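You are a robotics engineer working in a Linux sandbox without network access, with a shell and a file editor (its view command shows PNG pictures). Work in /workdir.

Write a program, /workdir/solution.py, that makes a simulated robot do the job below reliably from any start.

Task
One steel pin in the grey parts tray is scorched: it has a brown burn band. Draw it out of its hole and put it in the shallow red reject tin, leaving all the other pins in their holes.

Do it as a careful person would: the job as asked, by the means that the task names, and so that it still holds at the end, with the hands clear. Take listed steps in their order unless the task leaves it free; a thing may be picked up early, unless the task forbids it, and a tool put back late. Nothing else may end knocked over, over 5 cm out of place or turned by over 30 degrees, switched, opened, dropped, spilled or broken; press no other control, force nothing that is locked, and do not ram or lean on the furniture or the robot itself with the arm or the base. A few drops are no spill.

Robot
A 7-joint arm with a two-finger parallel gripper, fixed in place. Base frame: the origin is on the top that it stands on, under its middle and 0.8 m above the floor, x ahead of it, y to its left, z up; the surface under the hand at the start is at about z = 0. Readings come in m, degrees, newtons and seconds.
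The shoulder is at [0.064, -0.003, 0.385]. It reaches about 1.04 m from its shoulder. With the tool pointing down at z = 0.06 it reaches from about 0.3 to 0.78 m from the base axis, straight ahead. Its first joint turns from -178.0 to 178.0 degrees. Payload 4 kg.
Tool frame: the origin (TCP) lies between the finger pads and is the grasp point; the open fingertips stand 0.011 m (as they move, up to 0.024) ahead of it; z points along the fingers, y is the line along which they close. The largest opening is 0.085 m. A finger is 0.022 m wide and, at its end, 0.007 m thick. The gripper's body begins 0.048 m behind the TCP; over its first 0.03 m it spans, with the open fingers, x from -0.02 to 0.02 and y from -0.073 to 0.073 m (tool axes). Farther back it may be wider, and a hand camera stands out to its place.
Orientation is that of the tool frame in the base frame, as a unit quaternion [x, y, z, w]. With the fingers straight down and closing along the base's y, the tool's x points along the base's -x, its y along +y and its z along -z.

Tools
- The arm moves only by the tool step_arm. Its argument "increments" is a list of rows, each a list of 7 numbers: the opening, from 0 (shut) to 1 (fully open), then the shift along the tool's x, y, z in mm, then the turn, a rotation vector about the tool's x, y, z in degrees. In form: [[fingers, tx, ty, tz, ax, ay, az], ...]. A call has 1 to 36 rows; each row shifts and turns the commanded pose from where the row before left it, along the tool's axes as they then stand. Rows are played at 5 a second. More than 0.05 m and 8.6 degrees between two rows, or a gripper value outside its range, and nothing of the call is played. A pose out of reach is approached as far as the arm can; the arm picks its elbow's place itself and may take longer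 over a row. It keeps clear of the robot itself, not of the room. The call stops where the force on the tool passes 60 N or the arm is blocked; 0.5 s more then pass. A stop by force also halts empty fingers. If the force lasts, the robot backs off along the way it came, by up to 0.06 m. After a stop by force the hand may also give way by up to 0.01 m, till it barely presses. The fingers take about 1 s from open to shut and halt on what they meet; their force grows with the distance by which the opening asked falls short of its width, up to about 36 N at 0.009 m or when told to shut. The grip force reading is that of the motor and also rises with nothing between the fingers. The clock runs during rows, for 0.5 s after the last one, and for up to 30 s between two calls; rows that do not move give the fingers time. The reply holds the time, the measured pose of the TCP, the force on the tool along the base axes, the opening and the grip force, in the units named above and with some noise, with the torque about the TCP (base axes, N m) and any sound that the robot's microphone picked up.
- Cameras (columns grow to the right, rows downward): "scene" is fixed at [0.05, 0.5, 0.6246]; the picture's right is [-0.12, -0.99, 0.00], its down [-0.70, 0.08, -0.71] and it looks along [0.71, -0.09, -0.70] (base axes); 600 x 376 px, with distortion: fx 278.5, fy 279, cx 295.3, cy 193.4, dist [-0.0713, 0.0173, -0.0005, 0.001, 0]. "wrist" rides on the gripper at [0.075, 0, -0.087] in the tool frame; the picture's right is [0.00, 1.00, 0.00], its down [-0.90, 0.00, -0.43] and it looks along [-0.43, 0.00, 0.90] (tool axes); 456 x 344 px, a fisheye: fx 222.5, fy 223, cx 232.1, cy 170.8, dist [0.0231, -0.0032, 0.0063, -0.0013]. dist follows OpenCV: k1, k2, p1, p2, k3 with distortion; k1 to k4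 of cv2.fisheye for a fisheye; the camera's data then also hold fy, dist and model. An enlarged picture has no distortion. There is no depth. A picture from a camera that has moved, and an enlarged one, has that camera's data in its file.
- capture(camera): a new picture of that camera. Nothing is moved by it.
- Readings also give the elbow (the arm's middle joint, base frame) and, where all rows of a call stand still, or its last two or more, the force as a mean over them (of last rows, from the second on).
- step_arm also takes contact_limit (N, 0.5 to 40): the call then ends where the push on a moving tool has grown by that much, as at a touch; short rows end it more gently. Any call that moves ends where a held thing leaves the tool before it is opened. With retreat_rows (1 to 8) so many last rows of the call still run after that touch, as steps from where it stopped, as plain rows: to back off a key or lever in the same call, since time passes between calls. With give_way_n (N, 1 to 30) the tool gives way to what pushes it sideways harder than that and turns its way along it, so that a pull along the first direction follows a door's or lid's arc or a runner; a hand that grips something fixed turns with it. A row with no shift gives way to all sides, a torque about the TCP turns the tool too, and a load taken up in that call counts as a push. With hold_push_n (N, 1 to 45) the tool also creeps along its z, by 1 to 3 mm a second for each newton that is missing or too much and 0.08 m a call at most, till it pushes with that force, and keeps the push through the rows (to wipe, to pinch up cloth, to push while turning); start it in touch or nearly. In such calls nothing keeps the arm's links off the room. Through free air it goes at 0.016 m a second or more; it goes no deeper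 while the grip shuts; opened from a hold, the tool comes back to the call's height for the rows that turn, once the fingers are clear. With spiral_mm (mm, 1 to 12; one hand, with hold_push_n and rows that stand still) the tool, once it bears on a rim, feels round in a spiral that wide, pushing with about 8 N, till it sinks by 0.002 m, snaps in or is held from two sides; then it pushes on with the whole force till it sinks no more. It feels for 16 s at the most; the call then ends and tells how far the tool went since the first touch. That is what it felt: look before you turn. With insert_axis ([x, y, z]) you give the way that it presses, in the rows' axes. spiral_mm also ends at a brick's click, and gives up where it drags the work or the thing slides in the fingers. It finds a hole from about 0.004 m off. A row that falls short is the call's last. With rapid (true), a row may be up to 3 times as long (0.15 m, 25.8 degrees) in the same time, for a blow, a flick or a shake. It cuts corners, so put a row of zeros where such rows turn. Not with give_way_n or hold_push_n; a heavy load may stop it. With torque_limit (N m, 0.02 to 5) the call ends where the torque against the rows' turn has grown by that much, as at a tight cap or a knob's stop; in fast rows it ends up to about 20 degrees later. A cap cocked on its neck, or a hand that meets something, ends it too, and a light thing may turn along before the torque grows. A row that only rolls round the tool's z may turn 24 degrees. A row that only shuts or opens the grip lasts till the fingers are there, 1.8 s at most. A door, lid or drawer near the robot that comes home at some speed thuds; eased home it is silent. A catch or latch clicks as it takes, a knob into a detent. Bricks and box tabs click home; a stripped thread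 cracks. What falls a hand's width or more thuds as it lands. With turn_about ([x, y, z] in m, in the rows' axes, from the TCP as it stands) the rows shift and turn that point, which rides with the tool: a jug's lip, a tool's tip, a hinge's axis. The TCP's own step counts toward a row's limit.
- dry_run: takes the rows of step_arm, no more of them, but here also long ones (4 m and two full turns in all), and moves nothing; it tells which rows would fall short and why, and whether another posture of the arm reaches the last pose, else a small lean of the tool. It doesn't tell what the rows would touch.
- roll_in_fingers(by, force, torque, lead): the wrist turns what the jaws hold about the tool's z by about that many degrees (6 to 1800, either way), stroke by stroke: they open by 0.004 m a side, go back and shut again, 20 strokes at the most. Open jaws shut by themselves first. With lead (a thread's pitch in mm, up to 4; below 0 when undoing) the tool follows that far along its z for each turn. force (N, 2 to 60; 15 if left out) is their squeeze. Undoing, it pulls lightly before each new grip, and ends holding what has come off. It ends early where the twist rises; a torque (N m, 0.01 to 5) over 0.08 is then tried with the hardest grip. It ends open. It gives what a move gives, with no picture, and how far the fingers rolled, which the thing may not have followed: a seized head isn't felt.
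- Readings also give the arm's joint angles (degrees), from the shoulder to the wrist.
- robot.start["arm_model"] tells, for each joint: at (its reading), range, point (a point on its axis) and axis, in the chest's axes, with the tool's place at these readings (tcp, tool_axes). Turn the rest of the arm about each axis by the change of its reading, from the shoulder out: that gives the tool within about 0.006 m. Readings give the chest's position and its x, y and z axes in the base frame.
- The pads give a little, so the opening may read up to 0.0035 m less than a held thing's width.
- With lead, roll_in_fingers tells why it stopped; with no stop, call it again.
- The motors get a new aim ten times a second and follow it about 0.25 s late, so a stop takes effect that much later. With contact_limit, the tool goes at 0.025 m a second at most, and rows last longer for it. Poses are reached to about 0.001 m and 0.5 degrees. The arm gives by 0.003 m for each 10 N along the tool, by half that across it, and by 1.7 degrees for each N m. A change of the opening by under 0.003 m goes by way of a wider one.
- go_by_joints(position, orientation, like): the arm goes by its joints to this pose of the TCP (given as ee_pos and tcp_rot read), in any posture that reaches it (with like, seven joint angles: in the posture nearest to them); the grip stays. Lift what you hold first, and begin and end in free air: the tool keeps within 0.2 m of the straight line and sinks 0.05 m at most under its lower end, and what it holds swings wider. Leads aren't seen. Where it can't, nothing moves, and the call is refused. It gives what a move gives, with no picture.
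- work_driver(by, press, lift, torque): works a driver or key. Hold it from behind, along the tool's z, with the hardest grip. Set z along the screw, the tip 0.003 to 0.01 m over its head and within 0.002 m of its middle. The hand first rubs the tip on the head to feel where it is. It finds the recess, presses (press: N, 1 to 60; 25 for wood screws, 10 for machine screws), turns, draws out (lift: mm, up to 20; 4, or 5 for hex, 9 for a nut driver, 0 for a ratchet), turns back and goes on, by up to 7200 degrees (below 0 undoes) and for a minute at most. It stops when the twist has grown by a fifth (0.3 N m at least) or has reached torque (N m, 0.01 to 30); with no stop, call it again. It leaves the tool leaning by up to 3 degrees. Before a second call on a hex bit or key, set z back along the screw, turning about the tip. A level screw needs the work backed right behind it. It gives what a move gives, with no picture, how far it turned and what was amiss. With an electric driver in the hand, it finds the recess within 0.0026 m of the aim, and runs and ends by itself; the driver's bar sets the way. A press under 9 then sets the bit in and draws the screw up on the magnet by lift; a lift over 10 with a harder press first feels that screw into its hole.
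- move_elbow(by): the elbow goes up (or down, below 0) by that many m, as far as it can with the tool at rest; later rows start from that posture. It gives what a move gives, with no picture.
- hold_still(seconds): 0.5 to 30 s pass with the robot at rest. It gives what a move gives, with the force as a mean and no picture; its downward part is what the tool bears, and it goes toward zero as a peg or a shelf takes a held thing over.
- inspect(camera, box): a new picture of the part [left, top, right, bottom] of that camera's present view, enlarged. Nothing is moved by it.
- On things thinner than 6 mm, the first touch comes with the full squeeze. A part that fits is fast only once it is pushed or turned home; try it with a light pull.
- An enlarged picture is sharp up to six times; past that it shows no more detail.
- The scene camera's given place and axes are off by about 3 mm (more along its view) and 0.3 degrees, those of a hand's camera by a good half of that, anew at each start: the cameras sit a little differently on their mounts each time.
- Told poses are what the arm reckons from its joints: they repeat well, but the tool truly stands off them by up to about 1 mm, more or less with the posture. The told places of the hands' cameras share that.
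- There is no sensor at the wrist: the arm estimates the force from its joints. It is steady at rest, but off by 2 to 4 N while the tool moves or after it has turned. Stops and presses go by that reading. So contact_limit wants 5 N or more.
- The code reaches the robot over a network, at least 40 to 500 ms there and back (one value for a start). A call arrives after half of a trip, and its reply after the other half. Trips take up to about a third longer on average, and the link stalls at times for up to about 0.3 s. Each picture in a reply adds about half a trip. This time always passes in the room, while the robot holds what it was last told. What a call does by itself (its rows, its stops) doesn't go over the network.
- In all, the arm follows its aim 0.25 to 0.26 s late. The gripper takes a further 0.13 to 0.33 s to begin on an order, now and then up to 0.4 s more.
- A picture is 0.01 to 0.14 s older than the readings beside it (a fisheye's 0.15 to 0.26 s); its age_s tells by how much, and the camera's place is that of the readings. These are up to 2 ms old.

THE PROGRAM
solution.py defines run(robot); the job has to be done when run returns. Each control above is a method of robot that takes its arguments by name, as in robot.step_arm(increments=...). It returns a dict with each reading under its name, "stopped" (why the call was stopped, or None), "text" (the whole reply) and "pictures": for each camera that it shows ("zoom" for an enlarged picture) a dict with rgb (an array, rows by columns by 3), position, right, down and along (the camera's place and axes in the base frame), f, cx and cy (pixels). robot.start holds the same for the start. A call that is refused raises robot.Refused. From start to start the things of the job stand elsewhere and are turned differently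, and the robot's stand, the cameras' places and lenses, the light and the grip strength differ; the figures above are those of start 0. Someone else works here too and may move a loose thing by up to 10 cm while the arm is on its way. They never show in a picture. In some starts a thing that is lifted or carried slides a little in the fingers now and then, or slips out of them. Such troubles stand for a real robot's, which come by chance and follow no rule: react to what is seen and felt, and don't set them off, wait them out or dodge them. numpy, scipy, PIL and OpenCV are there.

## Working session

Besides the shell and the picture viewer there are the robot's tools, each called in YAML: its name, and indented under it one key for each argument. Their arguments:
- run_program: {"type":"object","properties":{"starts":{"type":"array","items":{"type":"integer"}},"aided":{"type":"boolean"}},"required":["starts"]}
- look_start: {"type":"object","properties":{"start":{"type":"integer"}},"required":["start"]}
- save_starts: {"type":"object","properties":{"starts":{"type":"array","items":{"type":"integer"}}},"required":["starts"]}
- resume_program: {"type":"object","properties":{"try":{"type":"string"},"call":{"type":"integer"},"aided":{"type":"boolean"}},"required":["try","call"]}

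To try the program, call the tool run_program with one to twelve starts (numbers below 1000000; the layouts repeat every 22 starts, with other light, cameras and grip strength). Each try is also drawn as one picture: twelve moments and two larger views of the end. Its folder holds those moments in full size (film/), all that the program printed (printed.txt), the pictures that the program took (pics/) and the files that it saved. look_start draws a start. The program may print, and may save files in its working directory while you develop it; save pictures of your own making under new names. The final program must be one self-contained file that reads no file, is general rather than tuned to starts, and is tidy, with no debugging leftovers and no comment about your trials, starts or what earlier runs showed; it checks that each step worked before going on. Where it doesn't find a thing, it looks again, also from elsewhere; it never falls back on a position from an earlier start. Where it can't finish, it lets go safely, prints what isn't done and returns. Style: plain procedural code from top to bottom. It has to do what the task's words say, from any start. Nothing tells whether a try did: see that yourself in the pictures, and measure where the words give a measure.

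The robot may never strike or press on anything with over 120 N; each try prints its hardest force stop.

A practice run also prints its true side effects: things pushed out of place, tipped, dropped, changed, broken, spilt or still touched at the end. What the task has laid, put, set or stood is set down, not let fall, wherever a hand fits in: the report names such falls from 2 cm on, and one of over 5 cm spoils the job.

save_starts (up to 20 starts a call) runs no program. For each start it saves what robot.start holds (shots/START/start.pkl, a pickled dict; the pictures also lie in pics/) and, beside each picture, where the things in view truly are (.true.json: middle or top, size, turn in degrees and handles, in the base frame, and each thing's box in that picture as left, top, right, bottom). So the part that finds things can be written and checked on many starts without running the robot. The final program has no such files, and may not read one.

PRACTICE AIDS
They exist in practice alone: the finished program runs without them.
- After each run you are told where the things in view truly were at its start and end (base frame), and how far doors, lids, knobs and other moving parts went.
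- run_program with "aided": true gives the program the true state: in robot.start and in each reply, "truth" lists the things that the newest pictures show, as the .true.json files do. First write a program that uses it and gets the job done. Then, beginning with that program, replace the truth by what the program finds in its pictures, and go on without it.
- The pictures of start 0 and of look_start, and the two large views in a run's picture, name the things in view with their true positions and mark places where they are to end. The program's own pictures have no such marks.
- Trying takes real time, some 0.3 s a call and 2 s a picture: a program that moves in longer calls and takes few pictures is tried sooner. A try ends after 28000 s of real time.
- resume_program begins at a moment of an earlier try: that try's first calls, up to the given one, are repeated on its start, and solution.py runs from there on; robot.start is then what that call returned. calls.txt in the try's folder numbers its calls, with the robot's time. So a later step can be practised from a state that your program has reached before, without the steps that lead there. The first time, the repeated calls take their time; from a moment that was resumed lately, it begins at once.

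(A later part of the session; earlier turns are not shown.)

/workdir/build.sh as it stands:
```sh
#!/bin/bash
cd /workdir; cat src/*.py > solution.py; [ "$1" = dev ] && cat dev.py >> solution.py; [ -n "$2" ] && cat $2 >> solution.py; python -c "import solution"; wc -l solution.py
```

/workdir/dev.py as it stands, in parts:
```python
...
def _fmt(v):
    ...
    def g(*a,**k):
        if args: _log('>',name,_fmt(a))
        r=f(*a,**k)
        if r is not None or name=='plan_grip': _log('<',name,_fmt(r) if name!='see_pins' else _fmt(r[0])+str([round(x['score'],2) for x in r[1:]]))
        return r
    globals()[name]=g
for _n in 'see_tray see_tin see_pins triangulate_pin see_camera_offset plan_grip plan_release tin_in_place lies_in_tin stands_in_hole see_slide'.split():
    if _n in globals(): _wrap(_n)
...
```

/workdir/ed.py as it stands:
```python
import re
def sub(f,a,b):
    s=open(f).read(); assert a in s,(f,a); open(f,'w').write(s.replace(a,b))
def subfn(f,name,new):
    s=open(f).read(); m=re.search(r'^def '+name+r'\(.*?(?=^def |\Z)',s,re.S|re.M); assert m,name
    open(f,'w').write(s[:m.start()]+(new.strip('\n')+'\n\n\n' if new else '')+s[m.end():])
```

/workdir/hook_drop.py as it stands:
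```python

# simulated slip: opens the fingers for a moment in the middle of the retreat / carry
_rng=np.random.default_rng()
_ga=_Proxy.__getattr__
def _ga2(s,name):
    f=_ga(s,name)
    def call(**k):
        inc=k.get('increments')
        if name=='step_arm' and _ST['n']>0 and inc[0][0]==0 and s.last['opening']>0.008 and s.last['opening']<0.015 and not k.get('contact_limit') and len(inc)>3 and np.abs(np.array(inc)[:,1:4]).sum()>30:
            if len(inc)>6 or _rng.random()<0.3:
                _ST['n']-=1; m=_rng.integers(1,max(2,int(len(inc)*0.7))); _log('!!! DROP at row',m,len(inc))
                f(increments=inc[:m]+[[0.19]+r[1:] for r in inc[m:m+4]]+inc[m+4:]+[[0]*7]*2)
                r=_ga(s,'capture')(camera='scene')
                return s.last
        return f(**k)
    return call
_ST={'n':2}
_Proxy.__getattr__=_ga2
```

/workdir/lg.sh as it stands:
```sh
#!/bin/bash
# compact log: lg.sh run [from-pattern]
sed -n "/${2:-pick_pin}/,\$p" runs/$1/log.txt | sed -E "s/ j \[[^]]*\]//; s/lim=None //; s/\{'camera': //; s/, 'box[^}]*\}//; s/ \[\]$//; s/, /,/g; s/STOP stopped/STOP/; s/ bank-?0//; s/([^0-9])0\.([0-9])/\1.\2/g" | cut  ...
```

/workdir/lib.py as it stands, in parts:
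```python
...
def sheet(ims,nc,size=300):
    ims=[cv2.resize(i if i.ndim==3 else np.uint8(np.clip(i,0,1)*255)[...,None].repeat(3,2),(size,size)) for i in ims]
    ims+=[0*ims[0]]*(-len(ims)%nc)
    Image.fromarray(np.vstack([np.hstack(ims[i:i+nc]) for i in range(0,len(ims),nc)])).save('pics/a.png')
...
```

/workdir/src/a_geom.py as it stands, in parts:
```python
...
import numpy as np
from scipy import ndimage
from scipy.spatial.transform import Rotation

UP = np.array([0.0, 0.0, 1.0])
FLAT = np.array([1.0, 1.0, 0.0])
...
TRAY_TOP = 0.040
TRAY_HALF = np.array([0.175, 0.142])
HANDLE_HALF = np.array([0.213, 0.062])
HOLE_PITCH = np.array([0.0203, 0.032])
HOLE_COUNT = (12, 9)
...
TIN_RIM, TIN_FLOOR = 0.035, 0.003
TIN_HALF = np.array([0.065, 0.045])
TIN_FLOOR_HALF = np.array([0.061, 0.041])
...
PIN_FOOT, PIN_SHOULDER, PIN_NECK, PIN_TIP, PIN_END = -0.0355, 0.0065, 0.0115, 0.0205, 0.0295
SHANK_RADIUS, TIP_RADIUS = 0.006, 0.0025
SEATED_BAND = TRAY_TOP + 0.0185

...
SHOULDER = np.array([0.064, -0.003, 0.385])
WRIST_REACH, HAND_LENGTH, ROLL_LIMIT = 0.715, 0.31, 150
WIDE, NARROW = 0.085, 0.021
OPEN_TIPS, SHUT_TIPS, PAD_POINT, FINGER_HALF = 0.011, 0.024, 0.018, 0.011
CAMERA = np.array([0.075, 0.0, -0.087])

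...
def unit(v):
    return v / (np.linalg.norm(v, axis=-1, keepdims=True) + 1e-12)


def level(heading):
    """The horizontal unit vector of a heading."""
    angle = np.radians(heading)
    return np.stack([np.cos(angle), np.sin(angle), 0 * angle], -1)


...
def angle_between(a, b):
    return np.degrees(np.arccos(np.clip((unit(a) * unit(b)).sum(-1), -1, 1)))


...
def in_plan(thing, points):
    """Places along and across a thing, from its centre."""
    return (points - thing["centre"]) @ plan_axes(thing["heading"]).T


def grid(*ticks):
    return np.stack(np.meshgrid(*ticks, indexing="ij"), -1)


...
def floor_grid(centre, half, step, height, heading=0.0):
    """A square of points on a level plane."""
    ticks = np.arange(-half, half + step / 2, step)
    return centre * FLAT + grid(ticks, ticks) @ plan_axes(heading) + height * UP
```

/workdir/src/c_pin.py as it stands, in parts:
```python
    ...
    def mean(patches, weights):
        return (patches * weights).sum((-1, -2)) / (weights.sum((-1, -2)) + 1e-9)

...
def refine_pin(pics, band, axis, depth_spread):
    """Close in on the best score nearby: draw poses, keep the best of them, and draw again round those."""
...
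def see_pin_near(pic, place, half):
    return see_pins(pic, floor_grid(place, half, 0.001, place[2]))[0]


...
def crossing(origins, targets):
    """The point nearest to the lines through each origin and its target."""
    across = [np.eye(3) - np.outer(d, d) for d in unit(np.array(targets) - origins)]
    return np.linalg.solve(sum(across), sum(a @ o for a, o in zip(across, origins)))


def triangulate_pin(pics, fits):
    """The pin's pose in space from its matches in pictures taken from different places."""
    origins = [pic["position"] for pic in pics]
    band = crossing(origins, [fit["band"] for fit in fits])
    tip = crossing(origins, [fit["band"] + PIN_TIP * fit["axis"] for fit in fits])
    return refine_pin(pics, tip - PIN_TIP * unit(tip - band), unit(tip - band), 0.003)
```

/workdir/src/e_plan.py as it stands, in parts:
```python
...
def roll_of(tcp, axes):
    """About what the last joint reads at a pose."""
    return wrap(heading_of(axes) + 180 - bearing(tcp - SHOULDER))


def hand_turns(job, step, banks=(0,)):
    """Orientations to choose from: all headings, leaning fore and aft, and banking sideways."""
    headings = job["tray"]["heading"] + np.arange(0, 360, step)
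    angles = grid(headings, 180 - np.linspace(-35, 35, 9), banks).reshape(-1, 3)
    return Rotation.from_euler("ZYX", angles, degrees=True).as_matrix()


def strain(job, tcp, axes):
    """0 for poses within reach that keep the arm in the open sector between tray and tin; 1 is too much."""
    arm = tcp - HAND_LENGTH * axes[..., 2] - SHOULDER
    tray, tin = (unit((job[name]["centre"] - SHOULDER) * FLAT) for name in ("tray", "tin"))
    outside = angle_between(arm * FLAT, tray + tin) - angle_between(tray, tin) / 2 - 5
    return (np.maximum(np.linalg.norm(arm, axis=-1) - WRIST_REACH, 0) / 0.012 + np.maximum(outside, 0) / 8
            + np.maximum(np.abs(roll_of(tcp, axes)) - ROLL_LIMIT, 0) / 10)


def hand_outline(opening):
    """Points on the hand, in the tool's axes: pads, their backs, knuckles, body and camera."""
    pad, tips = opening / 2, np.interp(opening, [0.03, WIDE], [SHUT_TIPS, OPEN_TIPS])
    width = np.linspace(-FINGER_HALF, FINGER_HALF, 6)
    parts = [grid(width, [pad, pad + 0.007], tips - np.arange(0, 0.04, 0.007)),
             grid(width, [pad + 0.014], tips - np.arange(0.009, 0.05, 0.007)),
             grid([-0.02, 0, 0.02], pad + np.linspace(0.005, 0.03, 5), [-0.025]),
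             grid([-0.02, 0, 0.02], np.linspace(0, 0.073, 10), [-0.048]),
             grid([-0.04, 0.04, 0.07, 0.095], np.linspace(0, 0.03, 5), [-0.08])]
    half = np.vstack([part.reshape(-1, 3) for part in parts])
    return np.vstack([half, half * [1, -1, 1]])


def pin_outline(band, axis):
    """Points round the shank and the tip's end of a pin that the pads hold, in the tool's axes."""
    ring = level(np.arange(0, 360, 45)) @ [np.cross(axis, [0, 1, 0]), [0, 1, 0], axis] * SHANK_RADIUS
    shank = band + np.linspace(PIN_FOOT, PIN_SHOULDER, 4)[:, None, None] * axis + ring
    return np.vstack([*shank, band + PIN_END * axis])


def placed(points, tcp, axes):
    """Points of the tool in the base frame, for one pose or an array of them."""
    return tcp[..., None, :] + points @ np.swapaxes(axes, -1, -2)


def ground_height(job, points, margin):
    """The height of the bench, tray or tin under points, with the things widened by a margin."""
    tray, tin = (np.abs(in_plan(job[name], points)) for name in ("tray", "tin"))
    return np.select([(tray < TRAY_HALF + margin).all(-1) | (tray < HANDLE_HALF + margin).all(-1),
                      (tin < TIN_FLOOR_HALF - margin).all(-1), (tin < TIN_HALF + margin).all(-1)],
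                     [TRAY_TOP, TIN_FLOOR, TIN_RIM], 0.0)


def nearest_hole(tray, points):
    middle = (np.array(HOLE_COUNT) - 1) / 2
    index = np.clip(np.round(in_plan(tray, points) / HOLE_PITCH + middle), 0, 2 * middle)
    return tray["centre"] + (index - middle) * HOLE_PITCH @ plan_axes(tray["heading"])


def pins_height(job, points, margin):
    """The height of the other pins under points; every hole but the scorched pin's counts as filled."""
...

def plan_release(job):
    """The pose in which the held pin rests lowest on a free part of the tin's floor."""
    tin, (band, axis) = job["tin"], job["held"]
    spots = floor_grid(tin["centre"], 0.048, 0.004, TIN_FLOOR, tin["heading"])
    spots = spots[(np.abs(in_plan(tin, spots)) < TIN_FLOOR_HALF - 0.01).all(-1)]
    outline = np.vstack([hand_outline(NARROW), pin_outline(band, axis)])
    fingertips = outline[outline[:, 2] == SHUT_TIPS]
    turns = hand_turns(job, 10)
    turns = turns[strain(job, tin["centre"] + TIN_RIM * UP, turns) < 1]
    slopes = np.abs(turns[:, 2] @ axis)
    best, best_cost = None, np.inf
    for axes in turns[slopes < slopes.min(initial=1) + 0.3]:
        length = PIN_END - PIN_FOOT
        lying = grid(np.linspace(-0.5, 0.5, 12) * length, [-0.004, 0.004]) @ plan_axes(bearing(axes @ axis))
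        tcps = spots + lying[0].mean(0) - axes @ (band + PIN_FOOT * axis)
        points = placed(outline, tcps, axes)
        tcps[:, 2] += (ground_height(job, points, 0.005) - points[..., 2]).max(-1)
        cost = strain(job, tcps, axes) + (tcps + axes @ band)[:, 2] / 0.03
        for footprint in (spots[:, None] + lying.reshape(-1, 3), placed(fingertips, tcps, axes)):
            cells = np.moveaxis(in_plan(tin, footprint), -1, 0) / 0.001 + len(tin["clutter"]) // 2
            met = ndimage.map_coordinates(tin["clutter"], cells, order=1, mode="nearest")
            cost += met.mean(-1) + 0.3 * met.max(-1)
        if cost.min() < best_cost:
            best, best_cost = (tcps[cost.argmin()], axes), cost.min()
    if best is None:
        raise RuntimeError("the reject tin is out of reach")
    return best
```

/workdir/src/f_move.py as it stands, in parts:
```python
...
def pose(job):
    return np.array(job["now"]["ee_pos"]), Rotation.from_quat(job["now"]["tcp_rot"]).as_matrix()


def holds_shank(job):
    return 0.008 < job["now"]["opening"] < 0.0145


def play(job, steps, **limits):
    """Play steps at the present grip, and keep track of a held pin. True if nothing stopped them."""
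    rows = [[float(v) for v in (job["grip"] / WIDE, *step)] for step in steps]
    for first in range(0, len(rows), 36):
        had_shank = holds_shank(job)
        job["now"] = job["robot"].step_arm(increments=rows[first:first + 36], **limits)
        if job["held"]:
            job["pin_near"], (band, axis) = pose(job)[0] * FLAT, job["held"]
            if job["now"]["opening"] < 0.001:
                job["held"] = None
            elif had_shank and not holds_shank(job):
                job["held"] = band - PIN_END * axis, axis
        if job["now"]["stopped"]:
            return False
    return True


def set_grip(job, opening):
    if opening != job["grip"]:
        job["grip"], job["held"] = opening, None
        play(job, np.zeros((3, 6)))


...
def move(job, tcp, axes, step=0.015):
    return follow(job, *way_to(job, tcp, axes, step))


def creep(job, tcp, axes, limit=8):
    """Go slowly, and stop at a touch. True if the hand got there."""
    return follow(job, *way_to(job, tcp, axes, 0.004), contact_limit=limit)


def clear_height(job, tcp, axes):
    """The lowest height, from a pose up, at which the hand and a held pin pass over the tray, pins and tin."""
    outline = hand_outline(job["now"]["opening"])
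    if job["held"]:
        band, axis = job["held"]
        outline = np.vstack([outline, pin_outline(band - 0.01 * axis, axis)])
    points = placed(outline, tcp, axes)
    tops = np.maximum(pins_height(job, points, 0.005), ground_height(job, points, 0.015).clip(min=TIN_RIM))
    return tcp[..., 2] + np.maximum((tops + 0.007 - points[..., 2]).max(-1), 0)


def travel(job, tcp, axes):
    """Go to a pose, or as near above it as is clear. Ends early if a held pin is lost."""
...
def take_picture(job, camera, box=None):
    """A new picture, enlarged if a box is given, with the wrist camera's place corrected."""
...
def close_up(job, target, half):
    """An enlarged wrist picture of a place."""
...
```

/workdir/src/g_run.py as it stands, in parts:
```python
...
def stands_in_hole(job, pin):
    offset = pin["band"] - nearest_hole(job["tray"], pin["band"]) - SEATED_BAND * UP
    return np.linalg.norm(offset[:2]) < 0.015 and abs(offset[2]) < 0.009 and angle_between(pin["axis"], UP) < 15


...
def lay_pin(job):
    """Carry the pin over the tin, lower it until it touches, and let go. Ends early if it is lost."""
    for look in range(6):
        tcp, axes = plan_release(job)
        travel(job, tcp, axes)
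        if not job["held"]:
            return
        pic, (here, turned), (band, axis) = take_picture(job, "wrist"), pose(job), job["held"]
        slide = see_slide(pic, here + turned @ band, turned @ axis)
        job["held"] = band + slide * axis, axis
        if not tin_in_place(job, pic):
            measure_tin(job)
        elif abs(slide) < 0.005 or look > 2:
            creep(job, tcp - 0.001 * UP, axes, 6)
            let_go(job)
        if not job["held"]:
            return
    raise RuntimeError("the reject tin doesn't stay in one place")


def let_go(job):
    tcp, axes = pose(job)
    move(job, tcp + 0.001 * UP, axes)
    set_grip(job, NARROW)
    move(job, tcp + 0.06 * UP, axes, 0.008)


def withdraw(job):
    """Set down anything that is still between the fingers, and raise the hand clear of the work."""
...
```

```bash
cd /workdir && ./lg.sh 013_start1 DROP | awk '/plan_grip/{n=9} n>0{print; n--}' | grep -v -e measure_tray -e pick_pin | sed -E "s/,\('rej.*//; s/ t=[^ ]*//; s/spot=.*//; s/,approached as far as the arm can//" | cut -c1-135 | tail -50
```

```text
  #38 rows=3 [.6294,-.4646,.1096] R(h-69 lean9) F [-.7,.0,-2.2] op .0208 .0  
  #39 rows=36 [.6062,-.4622,.0877] R(h99 lean3 bank-25) F [-.8,-1.8,-4.2] op .0208 .0  ['out of reach: row 29 (row 29: joint 7 at 
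  #40 rows=3 [.6062,-.4625,.0879] R(h100 lean3 bank-25) F [-1.2,-2.0,-4.1] op .0208 .1  ['out of reach: row 1 (row 1: joint 7 at i
  #41 inspect 'wrist' [('sco',[.627,-.45,.033],-60.0,0)
< see_pins {band=[.6324,-.4371,.017] axis=[.0475,.1254,.991] score=.7231 
  #42 rows=12 lim=8 [.6061,-.4625,.088] R(h99 lean3 bank-25) F [.1,-.2,-.5] op .0208 .0  ['out of reach: row 1 (row 1: joint 7 at 
  #43 rows=12 lim=8 [.6072,-.462,.0891] R(h99 lean3 bank-26) F [-.9,-.6,-.3] op .0208 .1  ['out of reach: row 1 (row 1: joint 7 at
  #44 rows=12 [.6077,-.4609,.0897] R(h99 lean3 bank-26) F [-.4,-.6,1.1] op .0208 .1  ['out of reach: row 1 (row 1: joint 7 at its 
< plan_grip ([.6198,-.4522,.0433],R(h11 lean26))
  #71 rows=3 [.6608,-.4509,.13] R(h-89 lean35) F [.1,1.4,3.3] op .0211 .0  
  #72 rows=36 [.6232,-.4537,.0982] R(h102 lean-13 bank-15) F [-.7,.3,-1.1] op .0211 .2  ['out of reach: row 27 (row 27: joint 7 a
  #73 rows=4 [.6232,-.4537,.0983] R(h102 lean-13 bank-15) F [-.1,-.3,-1.3] op .0211 .1  ['out of reach: row 1 (row 1: joint 7 at 
  #74 inspect 'wrist' [('sco',[.627,-.45,.033],-60.0,0)
< see_pins {band=[.6321,-.434,-.0275] axis=[-.5048,.5202,.6889] score=.2260 
  #75 rows=1 [.6231,-.4533,.1023] R(h102 lean-13 bank-15) F [-1.5,.1,-1.0] op .0211 .0  
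< plan_grip ([.6173,-.4509,.0495],R(h8 lean35 bank-7))
  #89 rows=3 [.5527,-.458,.1045] R(h-90 lean26) F [-.7,1.6,2.9] op .0208 .1  
  #90 rows=36 [.583,-.4522,.089] R(h77 lean-2 bank-28) F [-1.0,-1.0,.1] op .0208 .0  ['out of reach: row 30 (row 30: joint 7 at i
  #91 rows=4 [.5829,-.4523,.0892] R(h77 lean-2 bank-28) F [-1.2,-.6,.3] op .0208 .1  ['out of reach: row 1 (row 1: joint 7 at its
  #92 inspect 'wrist' [('sco',[.627,-.45,.033],-60.0,0)
< see_pins {band=[.6412,-.4415,.0138] axis=[.0515,.5886,.8068] score=.2699 
  #93 rows=1 [.584,-.4516,.0938] R(h77 lean-2 bank-28) F [-1.0,.9,.3] op .0208 .1  
< plan_grip ([.6168,-.4537,.045],R(h18 lean35))
  #108 rows=3 [.7037,-.455,.1097] R(h150 lean-13 bank22) F [-2.7,1.0,11.6] op .0211 .1  
  #109 rows=24 [.5951,-.4609,.0797] R(h18 lean35) F [-.7,4.2,8.5] op .0211 .0  
  #110 inspect 'wrist' [('sco',[.605,-.438,.006],-121.0,90)
< see_pins {band=[.5808,-.4592,.0519] axis=[.5208,.4585,.72] score=.0315 
  #111 rows=36 [.5964,-.4607,.0842] R(h96 lean7 bank-34) F [-.7,-1.3,.1] op .0211 .0  
  #112 rows=10 [.5959,-.4609,.084] R(h88 lean11 bank-33) F [-.2,.4,.4] op .0211 .1  ['out of reach: row 2 (row 2: joint 7 at its 
< plan_grip None
> pull_from_wall (,{band=[.602,-.4366,.0052] axis=[-.8633,.5045,-.0125] score=.7334})
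  #129 rows=31 [.5898,-.4315,.0572] R(h118 lean-6 bank4) F [-1.4,1.3,1.3] op .0848 .1  ['out of reach: row 23 (row 23: joint 7 at
  #130 rows=10 lim=8 [.5901,-.4315,.0576] R(h118 lean-6 bank4) F [-.2,-.1,.0] op .0848 .1  ['out of reach: row 1 (row 1: joint 7 
  #131 rows=9 [.59,-.4314,.0575] R(h118 lean-6 bank4) F [-.2,-.1,.0] op .0848 .1  ['out of reach: row 1 (row 1: joint 7 at its en
  #132 rows=1 [.5903,-.4314,.0653] R(h118 lean-6 bank4) F [.6,1.3,-1.2] op .0848 .1  
  #133 rows=22 [.5463,-.5168,.2103] R(h-89 lean26) F [1.0,2.7,.8] op .0848 .1  
< plan_grip None
> pull_from_wall (,{band=[.6019,-.4359,.0057] axis=[-.859,.5119,-.0088] score=.7139})
  #145 rows=31 [.6284,-.4329,.0599] R(h126 lean-7 bank5) F [1.8,-1.3,-1.0] op .0848 .0  ['out of reach: row 22 (row 22: joint 7 a
  #146 rows=12 lim=8 [.6277,-.4321,.0596] R(h126 lean-7 bank5) F [.1,.4,.4] op .0848 .1  ['out of reach: row 1 (row 1: joint 7 at
  #147 rows=10 [.6289,-.4317,.0598] R(h126 lean-7 bank5) F [-.3,.1,-.2] op .0848 .0  ['out of reach: row 1 (row 1: joint 7 at its
  #148 rows=1 [.6287,-.4318,.0677] R(h126 lean-7 bank5) F [-1.0,1.3,-.3] op .0848 .1  
  #149 rows=21 [.5473,-.5171,.2103] R(h-90 lean26) F [-.2,3.6,2.5] op .0848 .1  
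< plan_grip None
> pull_from_wall (,{band=[.6025,-.4365,.006] axis=[-.8719,.4875,-.0457] score=.6982})
  #161 rows=31 [.5846,-.4339,.0579] R(h117 lean-6 bank3) F [-1.1,.8,.3] op .0848 .0  ['out of reach: row 24 (row 24: joint 7 at i
  #162 rows=11 lim=8 [.5844,-.434,.0578] R(h117 lean-6 bank3) F [.2,.2,.1] op .0848 .1  ['out of reach: row 1 (row 1: joint 7 at 
  #163 rows=9 [.5845,-.434,.0578] R(h117 lean-6 bank3) F [-.2,.1,.2] op .0848 .0  ['out of reach: row 1 (row 1: joint 7 at its en
  #164 rows=1 [.5846,-.4337,.0649] R(h117 lean-6 bank3) F [1.8,.5,-2.1] op .0848 .0  
  #165 rows=23 [.5485,-.517,.2102] R(h-90 lean26) F [1.1,1.5,2.6] op .0848 .0  
```

```bash
cd /workdir && python - <<'E'
from ed import *
A,C,P,M,G=('src/%s.py'%n for n in('a_geom','c_pin','e_plan','f_move','g_run'))
sub(A,"from scipy import ndimage\n","from scipy import linalg, ndimage\n")
sub(A,"""TRAY_HALF = np.array([0.175, 0.142])
HANDLE_HALF = np.array([0.213, 0.062])
""","""TRAY_HALF = np.array([0.171, 0.142])
HANDLE_SIZE, HANDLE_TAPER = np.array([0.033, 0.066]), 0.6
""")
sub(A,"""SHANK_RADIUS, TIP_RADIUS = 0.006, 0.0025
""","""PIN_LENGTH, SHANK_RADIUS, TIP_RADIUS = PIN_END - PIN_FOOT, 0.006, 0.0025
""")
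sub(A,"""WRIST_REACH, HAND_LENGTH, ROLL_LIMIT = 0.715, 0.31, 150
WIDE, NARROW = 0.085, 0.021
OPEN_TIPS, SHUT_TIPS, PAD_POINT, FINGER_HALF = 0.011, 0.024, 0.018, 0.011
""","""UPPER_ARM, FOREARM, HAND_LENGTH = 0.42, 0.314, 0.31
WRIST_REACH, LEAST_BEND, ROLL_LIMIT = 0.715, 15, 150
WIDE, PLAY = 0.085, 0.009
OPEN_TIPS, SHUT_TIPS, FINGER_HALF = 0.011, 0.024, 0.011
""")
subfn(P,'strain','''
def strain(job, tcp, axes):
    """How awkward poses are: 0 for easy ones, 1 for too much.

    An easy pose is within reach, keeps the arm in the open sector between tray and tin, keeps the last joint
    off its ends, and keeps the hand bent down from the forearm, so that the wrist doesn't flip over.
    """
    pointing = axes[..., 2]
    arm = tcp - HAND_LENGTH * pointing - SHOULDER
    span, outward = np.linalg.norm(arm, axis=-1), unit(arm * FLAT)
    tray, tin = (unit((job[name]["centre"] - SHOULDER) * FLAT) for name in ("tray", "tin"))
    outside = angle_between(outward, tray + tin) - angle_between(tray, tin) / 2 - 5
    forearm_dip = (np.arccos(np.clip((FOREARM ** 2 + span ** 2 - UPPER_ARM ** 2) / (2 * FOREARM * span), -1, 1))
                   - np.arcsin(arm[..., 2] / span))
    bend = np.degrees(np.arctan2(-pointing[..., 2], (pointing * outward).sum(-1)) - forearm_dip)
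    excesses = ((span - WRIST_REACH) / 0.012, outside / 8, (np.abs(roll_of(tcp, axes)) - ROLL_LIMIT) / 10,
                (LEAST_BEND - bend) / 12)
    return sum(np.maximum(excess, 0) for excess in excesses)


def tips_ahead(opening):
    """How far the fingertips stand ahead of the TCP."""
    return np.interp(opening, [0.02, 0.05, 0.07, WIDE], [SHUT_TIPS, 0.021, 0.017, OPEN_TIPS])
''')
subfn(P,'hand_outline','''
def hand_outline(width):
    """Points on the hand as it opens from a width, in the tool's axes: pads, their backs, knuckles, body, camera."""
    pad, tips = min(width + PLAY, WIDE) / 2, tips_ahead(width)
    across = np.linspace(-FINGER_HALF, FINGER_HALF, 6)
    parts = [grid(across, [pad, pad + 0.007], tips - np.arange(0, 0.04, 0.007)),
             grid(across, [pad + 0.014], tips - np.arange(0.009, 0.05, 0.007)),
             grid([-0.02, 0, 0.02], pad + np.linspace(0.005, 0.03, 5), [-0.025]),
             grid([-0.02, 0, 0.02], np.linspace(0, 0.073, 10), [-0.048]),
             grid([-0.04, 0.04, 0.07, 0.095], np.linspace(0, 0.03, 5), [-0.08])]
    half = np.vstack([part.reshape(-1, 3) for part in parts])
    return np.vstack([half, half * [1, -1, 1]])
''')
subfn(P,'pin_outline','''
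def pin_outline(band, axis):
    """Points round a pin's shank, and the end of its tip."""
    ring = level(np.arange(0, 360, 45))[:, :2] @ linalg.null_space(axis[None]).T * SHANK_RADIUS
    shank = band + np.linspace(PIN_FOOT, PIN_SHOULDER, 4)[:, None, None] * axis + ring
    return np.vstack([*shank, band + PIN_END * axis])
''')
subfn(P,'ground_height','''
def ground_height(job, points, margin):
    """The height of the bench, tray or tin under points, with the things widened by a margin."""
    tray, tin = (np.abs(in_plan(job[name], points)) for name in ("tray", "tin"))
    handle = (tray - [TRAY_HALF[0], 0]) @ [[1, HANDLE_TAPER], [0, 1]]
    return np.select([(tray < TRAY_HALF + margin).all(-1) | (np.abs(handle) < HANDLE_SIZE + margin).all(-1),
                      (tin < TIN_FLOOR_HALF - margin).all(-1), (tin < TIN_HALF + margin).all(-1)],
                     [TRAY_TOP, TIN_FLOOR, TIN_RIM], 0.0)
''')
subfn(P,'plan_grip','''
def rate_grips(job, pin, turns, width, along, aside):
    """The places and costs of grips in many orientations at one point of the pin, which lies aside in the pads."""
    outline, tips = hand_outline(width), tips_ahead(width)
    tcps = pin["band"] + along * pin["axis"] - turns @ [aside, 0, tips - SHANK_RADIUS] - 0.005 * UP
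    points = placed(outline, tcps, turns)
    tcps[:, 2] += np.maximum((ground_height(job, points, 0.002) + 0.002 - points[..., 2]).max(-1), 0)
    points = placed(outline, tcps, turns)
    crowding = sum((pins_height(job, points, margin) > points[..., 2]).mean(-1) for margin in (-0.002, 0.001))
    stretch = np.arange(PIN_FOOT, PIN_SHOULDER if along < PIN_SHOULDER else PIN_END, 0.001)
    x, _, z = np.moveaxis((pin["band"] + np.outer(stretch, pin["axis"]) - tcps[:, None]) @ turns, -1, 0)
    depth = np.minimum(FINGER_HALF - np.abs(x), tips - z)
    covered = 0.001 * np.clip(depth / 0.004, 0, 1).sum(-1)
    effort = strain(job, tcps, turns)
    endways = turns[..., 2] @ pin["axis"]
    off_rows = np.abs(turns[..., 1] @ level(job["tray"]["heading"]))
    cost = (effort + 10 * crowding + endways ** 2 + 0.1 * turns[:, 2, 0] + 0.5 * off_rows
            + 10 * abs(along + 0.012) + 20 * abs(aside) + 20 * width - np.minimum(covered / 0.012, 1))
    return tcps, np.where((covered > 0.003) & (depth.max(-1) > 0.0015) & (effort < 1), cost, np.inf)


def plan_grip(job, pin):
    """The pose and width at which the pads hold the pin best and meet nothing else.

    That is across the shank if there is room, else across the tip or, along a wall, from end to end.
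    """
    turns = hand_turns(job, 4, banks=(-16, -8, 0, 8, 16))
    slant = np.abs(angle_between(turns[..., 1], pin["axis"]) - 90)
    grips = [(slant, 2 * SHANK_RADIUS, along, 0) for along in (-0.012, -0.004, -0.02, 0.004, -0.03, -0.039)]
    grips += [(slant, 2 * TIP_RADIUS, along, 0) for along in (0.025, 0.033)]
    grips += [(2 * (90 - slant), PIN_LENGTH, PIN_END - PIN_LENGTH / 2, aside) for aside in np.arange(-2, 3) * 0.004]
    best, best_cost = None, np.inf
    for skew, width, along, aside in grips:
        square = skew < 11.5
        tcps, cost = rate_grips(job, pin, turns[square], width, along, aside)
        cost += 0.035 * skew[square]
        if cost.min(initial=np.inf) < best_cost:
            best, best_cost = (tcps[cost.argmin()], turns[square][cost.argmin()], width), cost.min()
    if best is None:
        raise RuntimeError("the fingers don't fit round it where it lies")
    return best
''')
sub(P,'''    tin, (band, axis) = job["tin"], job["held"]
''','''    tin, (band, axis, width) = job["tin"], job["held"]
''')
sub(P,'''    outline = np.vstack([hand_outline(NARROW), pin_outline(band, axis)])
    fingertips = outline[outline[:, 2] == SHUT_TIPS]
''','''    outline = np.vstack([hand_outline(width), pin_outline(band, axis)])
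    fingertips = outline[outline[:, 2] == tips_ahead(width)]
''')
sub(P,'''        length = PIN_END - PIN_FOOT
        lying = grid(np.linspace(-0.5, 0.5, 12) * length,''','''        lying = grid(np.linspace(-0.5, 0.5, 12) * PIN_LENGTH,''')
subfn(M,'holds_shank','')
subfn(M,'play','''
def play(job, steps, **limits):
    """Play steps at the present grip, and keep track of a held pin. True if nothing stopped them."""
    rows = [[float(v) for v in (job["grip"] / WIDE, *step)] for step in steps]
    for first in range(0, len(rows), 36):
        job["now"] = job["robot"].step_arm(increments=rows[first:first + 36], **limits)
        if job["held"]:
            job["pin_near"], (band, axis, width) = pose(job)[0] * FLAT, job["held"]
            if job["now"]["opening"] < 0.001:
                job["held"] = None
            elif job["now"]["opening"] < width - 0.004:
                # It has slid through the fingers, which now hold its tip.
                job["held"] = band - PIN_END * axis, axis, 2 * TIP_RADIUS
        if job["now"]["stopped"]:
            return False
    return True
''')
sub(M,'''        band, axis = job["held"]
''','''        band, axis, _ = job["held"]
''')
subfn(G,'pull_from_wall','')
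subfn(G,'pick_pin','''
def reach_for_pin(job, pin, seated):
    """Set the open fingers round the pin, after a last look from close by. True if they got there."""
    tcp, axes, width = plan_grip(job, pin)
    set_grip(job, width + PLAY)
    travel(job, tcp - 0.04 * axes[:, 2], axes)

    pic = close_up(job, pin["band"], 0.045)
    fit = see_pin_near(pic, pin["band"], 0.015)
    if fit["score"] > 0.3:
        sight, expected = unit(fit["band"] - pic["position"]), pin["band"] - pic["position"]
        shift = sight * (expected @ sight) - expected
        if np.linalg.norm(shift) > 0.007:
            return False
        tcp = tcp + axes[:, 1] * (shift @ axes[:, 1])
    elif seated:
        return False

    if not creep(job, tcp - 0.04 * axes[:, 2], axes):
        return False
    if creep(job, tcp, axes):
        return True
    touched = pose(job)[0]
    return np.linalg.norm(touched - tcp) < 0.004 and move(job, touched + 0.002 * UP, axes)


def lift_pin(job, pin, seated):
    """Shut the fingers and draw the pin straight up; lower it again if it sticks or slides. True if it is held."""
    width = job["grip"] - PLAY
    set_grip(job, 0)
    tcp, axes = pose(job)
    if abs(job["now"]["opening"] - width) > 0.004:
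        return False
    in_pads = np.array([1, 0, 1])
    axis = unit(pin["axis"] @ axes * (1 - in_pads if width > PIN_LENGTH / 2 else in_pads))
    job["held"] = (pin["band"] - tcp) @ axes * in_pads, axis, width
    if creep(job, tcp + 0.035 * UP, axes, 15) and job["now"]["opening"] > width - 0.004:
        if seated:
            travel(job, pose(job)[0] - 0.06 * level(job["tray"]["heading"]), axes)
        return job["held"] is not None
    if job["held"]:
        creep(job, tcp, axes, 6)
    return False


def pick_pin(job, pin):
    """Take the pin from its hole, or from where it has fallen. True if the hand then holds it."""
    seated = stands_in_hole(job, pin)
    if seated:
        job["hole"], pin["axis"] = pin["band"] * FLAT, UP
        job["tray"]["centre"] = job["tray"]["centre"] + job["hole"] - nearest_hole(job["tray"], job["hole"])
    elif pin["band"][2] < 2 * SHANK_RADIUS:
        pin["band"] = pin["band"] + pin["sight"] * (SHANK_RADIUS - pin["band"][2]) / pin["sight"][2]
        pin["axis"] = unit(pin["axis"] * FLAT)
    if reach_for_pin(job, pin, seated):
        opening = job["grip"]
        if lift_pin(job, pin, seated):
            return True
        set_grip(job, opening)
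    tcp, axes = pose(job)
    move(job, tcp - 0.04 * axes[:, 2], axes, 0.008)
    return False
''')
sub(G,'''(band, axis) = take_picture(job, "wrist"), pose(job), job["held"]''','''(band, axis, width) = take_picture(job, "wrist"), pose(job), job["held"]''')
sub(G,'''band + slide * axis, axis
''','''band + slide * axis, axis, width
''')
subfn(G,'let_go','''
def let_go(job):
    """Ease off, open the fingers a little, and take them up."""
    tcp, axes = pose(job)
    move(job, tcp + 0.001 * UP, axes)
    set_grip(job, max(job["now"]["opening"], 2 * SHANK_RADIUS) + PLAY)
    move(job, tcp + 0.06 * UP, axes, 0.008)
''')
subfn(C,'triangulate_pin','''
def triangulate_pin(pics, fits):
    """The pin's pose in space from its matches in pictures taken from different places."""
    origins = [pic["position"] for pic in pics]
    band = crossing(origins, [fit["band"] for fit in fits])
    tip = crossing(origins, [fit["band"] + PIN_TIP * fit["axis"] for fit in fits])
    poses = [refine_pin(pics, band, axis, 0.003) for axis in (unit(tip - band), *(fit["axis"] for fit in fits))]
    return dict(max(poses, key=lambda pin: pin["score"]), sight=unit(band - np.mean(origins, 0)))
''')
E
sed -i 's/ pull_from_wall//' dev.py
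grep -n "NARROW\|PAD_POINT\|holds_shank" src/*.py; cat > tplan2.py <<'E'
from lib import *
exec(open('dev.py').read().split('def _wrap')[0])
def J(f,tin,h):
    c,hd,hole={0:((0.6138,0.552),1,(0.501,0.614)),1:((0.552,-0.6638),-89,(0.614,-0.551)),2:((0.5638,0.552),1,(0.451,0.614))}[f]
    return dict(tray=dict(centre=np.array([*c,0]),heading=hd),tin=dict(centre=np.array([*tin,0]),heading=h,clutter=np.zeros((201,201))),hole=np.array([*hole,0]))
if __name__=='__main__':
  for job,band,axis in ((J(0,(.314,.505),26),(.400,.533,.006),(.36,-.93,0)),(J(1,(.58,-.296),88),(.6036,-.4394,.006),(-.43,.9,0)),(J(1,(.607,-.304),113),(.602,-.4366,.006),(-.86,.5,0)),(J(1,(.607,-.304),113),(.627,-.45,.035),(0,0,1)),(J(1,(.607,-.304),113),(.614,-.551,.0585),(0,0,1)),(J(0,(.314,.505),26),(.501,.614,.0585),(0,0,1)),(J(2,(.146,.693),147),(.451,.614,.0585),(0,0,1)),(J(1,(.477,-.208),66),(.614,-.551,.0585),(0,0,1))):
    t=time.time(); pin=dict(band=np.array(band),axis=unit(np.array(axis,float)))
    try: g=plan_grip(job,pin)
    except RuntimeError as e: print(e); continue
    t1=time.time(); job['held']=((pin['band']-g[0])@g[1],pin['axis']@g[1],g[2]); r=plan_release(job)
    print(_fmt(g),_fmt(r),round(float(strain(job,*r)),2),round(t1-t,1),round(time.time()-t1,1))
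E
python tplan2.py
```

```text
the fingers don't fit round it where it lies
([0.5928, -0.4168, 0.026], R(h115 lean0 bank0), 0.0050) ([0.5923, -0.3364, 0.029], R(h-89 lean0 bank0)) 0.0 0.6 2.2
([0.5804, -0.424, 0.026], R(h151 lean0 bank0), 0.0050) ([0.6263, -0.3368, 0.029], R(h-89 lean0 bank0)) 0.0 0.6 2.1
([0.6268, -0.4397, 0.0327], R(h-89 lean35 bank0), 0.0120) ([0.622, -0.3273, 0.0297], R(h-149 lean-35 bank0)) 0.0 2.5 1.2
([0.6138, -0.5407, 0.068], R(h-89 lean35 bank0), 0.0120) ([0.6126, -0.333, 0.0337], R(h-149 lean-35 bank0)) 0.0 2.4 1.2
([0.4907, 0.6138, 0.068], R(h1 lean35 bank0), 0.0120) ([0.296, 0.4861, 0.0337], R(h-29 lean-35 bank0)) 0.0 2.5 1.2
([0.4407, 0.6138, 0.068], R(h1 lean35 bank0), 0.0120) ([0.1759, 0.6836, 0.0337], R(h-29 lean-35 bank0)) 0.0 2.5 0.9
([0.6138, -0.5407, 0.068], R(h-89 lean35 bank0), 0.0120) ([0.4683, -0.2414, 0.0337], R(h-99 lean-35 bank0)) 0.0 2.4 0.9
```

```bash
cd /workdir && python - <<'E'
from ed import *
A,C,P,M,G=('src/%s.py'%n for n in('a_geom','c_pin','e_plan','f_move','g_run'))
sub(P,"turns @ [aside, 0, tips - SHANK_RADIUS]","turns @ [*aside, tips - SHANK_RADIUS]")
sub(P,"20 * abs(aside)","40 * np.hypot(*aside)")
subfn(P,'plan_grip','''
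def plan_grip(job, pin):
    """The pose and width at which the pads hold the pin best and meet nothing else.

    That is across the shank if there is room. Near a wall it may be off centre, across the tip, or end to end.
    """
    turns = hand_turns(job, 4, banks=(-16, -8, 0, 8, 16))
    slant = np.abs(angle_between(turns[..., 1], pin["axis"]) - 90)
    roomy = [(slant, 2 * SHANK_RADIUS, along, (0, 0)) for along in (-0.012, -0.004, -0.02, 0.004)]
    tight = [(slant, 2 * (SHANK_RADIUS if along < PIN_SHOULDER else TIP_RADIUS), along, (0, y))
             for along in (-0.039, -0.03, -0.015, 0, 0.025, 0.033) for y in (-0.004, 0, 0.004)]
    tight += [(2 * (90 - slant), PIN_LENGTH, PIN_END - PIN_LENGTH / 2, (x, 0)) for x in np.linspace(-0.008, 0.008, 5)]
    for grips in (roomy, tight):
        best, best_cost = None, np.inf
        for skew, width, along, aside in grips:
            square = skew < 11.5
            tcps, cost = rate_grips(job, pin, turns[square], width, along, aside)
            cost += 0.035 * skew[square]
            if cost.min(initial=np.inf) < best_cost:
                best, best_cost = (tcps[cost.argmin()], turns[square][cost.argmin()], width), cost.min()
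        if best:
            return best
    raise RuntimeError("the fingers don't fit round it where it lies")
''')
E
python tplan2.py | head -3; cat > tplan3.py <<'E'
from tplan2 import *
rng=np.random.default_rng(1); ims=[]
for job in (J(0,(.314,.505),26),J(1,(.607,-.304),113),J(0,(.331,.565),103)):
    c=job['hole']-0.1*level(job['tray']['heading']); pts=floor_grid(c,0.125,0.0005,0,job['tray']['heading'])
    im=np.uint8(ground_height(job,pts,0)*3000)[...,None].repeat(3,2).copy(); n=0; cnt={}
    while n<60:
        b=c+0.02*level(job['tray']['heading'])+rng.normal(0,0.04,3)*FLAT+0.006*UP; a=level(rng.uniform(0,360)); o=pin_outline(b,a)
        if (np.abs(in_plan(job['tray'],o))<TRAY_HALF).all(-1).any() or (np.abs(in_plan(job['tin'],o))<TIN_HALF).all(-1).any(): continue
        n+=1
        try: w=round(plan_grip(job,dict(band=b,axis=a))[2]*1000)
        except RuntimeError: w=0
        cnt[w]=cnt.get(w,0)+1
        e=[tuple(np.int32(in_plan(dict(centre=c,heading=job['tray']['heading']),b+t*a)[::-1]/0.0005+250).tolist()) for t in (PIN_FOOT,PIN_END)]
        col={0:(255,0,0),12:(0,110,0),5:(80,80,255),65:(255,255,0)}[w]; cv2.line(im,*e,col,1); cv2.circle(im,e[0],3,col,-1)
    print(cnt); ims.append(im)
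sheet(ims,3,501)
E
python tplan3.py
```

```text
the fingers don't fit round it where it lies
([0.6019, -0.4358, 0.026], R(h115 lean0 bank0), 0.0120) ([0.5875, -0.3233, 0.029], R(h-89 lean0 bank0)) 0.0 0.3 2.1
([0.6202, -0.4443, 0.0282], R(h159 lean0 bank8), 0.0120) ([0.6273, -0.3309, 0.0344], R(h-89 lean-9 bank0)) 0.0 0.3 3.5
{12: 46, 5: 4, 0: 9, 65: 1}
{0: 9, 12: 48, 5: 3}
{12: 42, 0: 11, 5: 7}
```

View /workdir/pics/a.png

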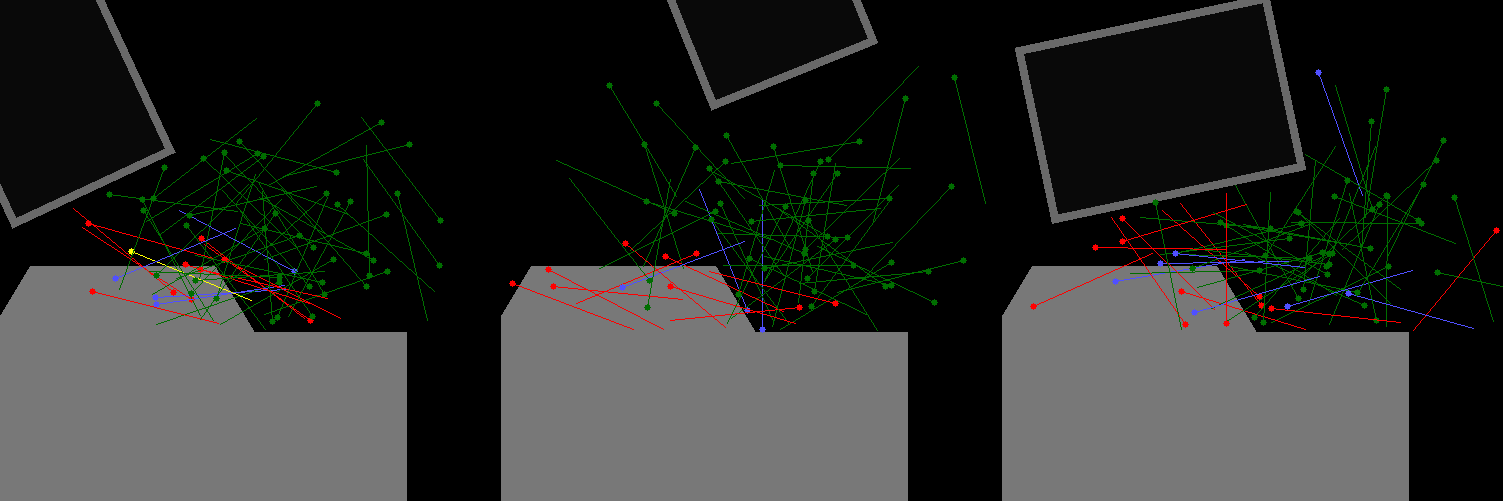

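```bash
cd /workdir && python - <<'E'
from ed import *
A,C,P,M,G=('src/%s.py'%n for n in('a_geom','c_pin','e_plan','f_move','g_run'))
sub(P,'''def plan_release(job):''','''def plan_draw_out(job, pin, tcp, axes):
    """The least shift along a lying pin that brings it out from under the tray's handle."""
    shifts = np.outer(sorted(np.linspace(-0.06, 0.06, 61), key=abs), pin["axis"] * FLAT)
    points = np.vstack([pin_outline(pin["band"], pin["axis"]), placed(hand_outline(0), tcp, axes)]) + shifts[:, None]
    return shifts[(ground_height(job, points, 0.002) > points[..., 2] + 0.015).sum(-1).argmin()]


def plan_release(job):''')
subfn(G,'lift_pin','''
def lift_pin(job, pin, seated):
    """Shut the fingers and draw the pin straight up; lower it again if it sticks or slides. True if it is held."""
    width = job["grip"] - PLAY
    set_grip(job, 0)
    tcp, axes = pose(job)
    if abs(job["now"]["opening"] - width) > 0.004:
        return False
    in_pads = np.array([1, 0, 1])
    axis = unit(pin["axis"] @ axes * (1 - in_pads if width > PIN_LENGTH / 2 else in_pads))
    job["held"] = (pin["band"] - tcp) @ axes * in_pads, axis, width
    if not seated:
        tcp = tcp + plan_draw_out(job, pin, tcp, axes)
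        creep(job, tcp, axes)
    if creep(job, tcp + 0.035 * UP, axes, 15) and job["now"]["opening"] > width - 0.004:
        if seated:
            travel(job, pose(job)[0] - 0.11 * level(job["tray"]["heading"]), axes)
        return job["held"] is not None
    if job["held"]:
        creep(job, tcp, axes, 6)
    return False
''')
E
./build.sh dev hook_drop.py
```

```text
975 solution.py
```

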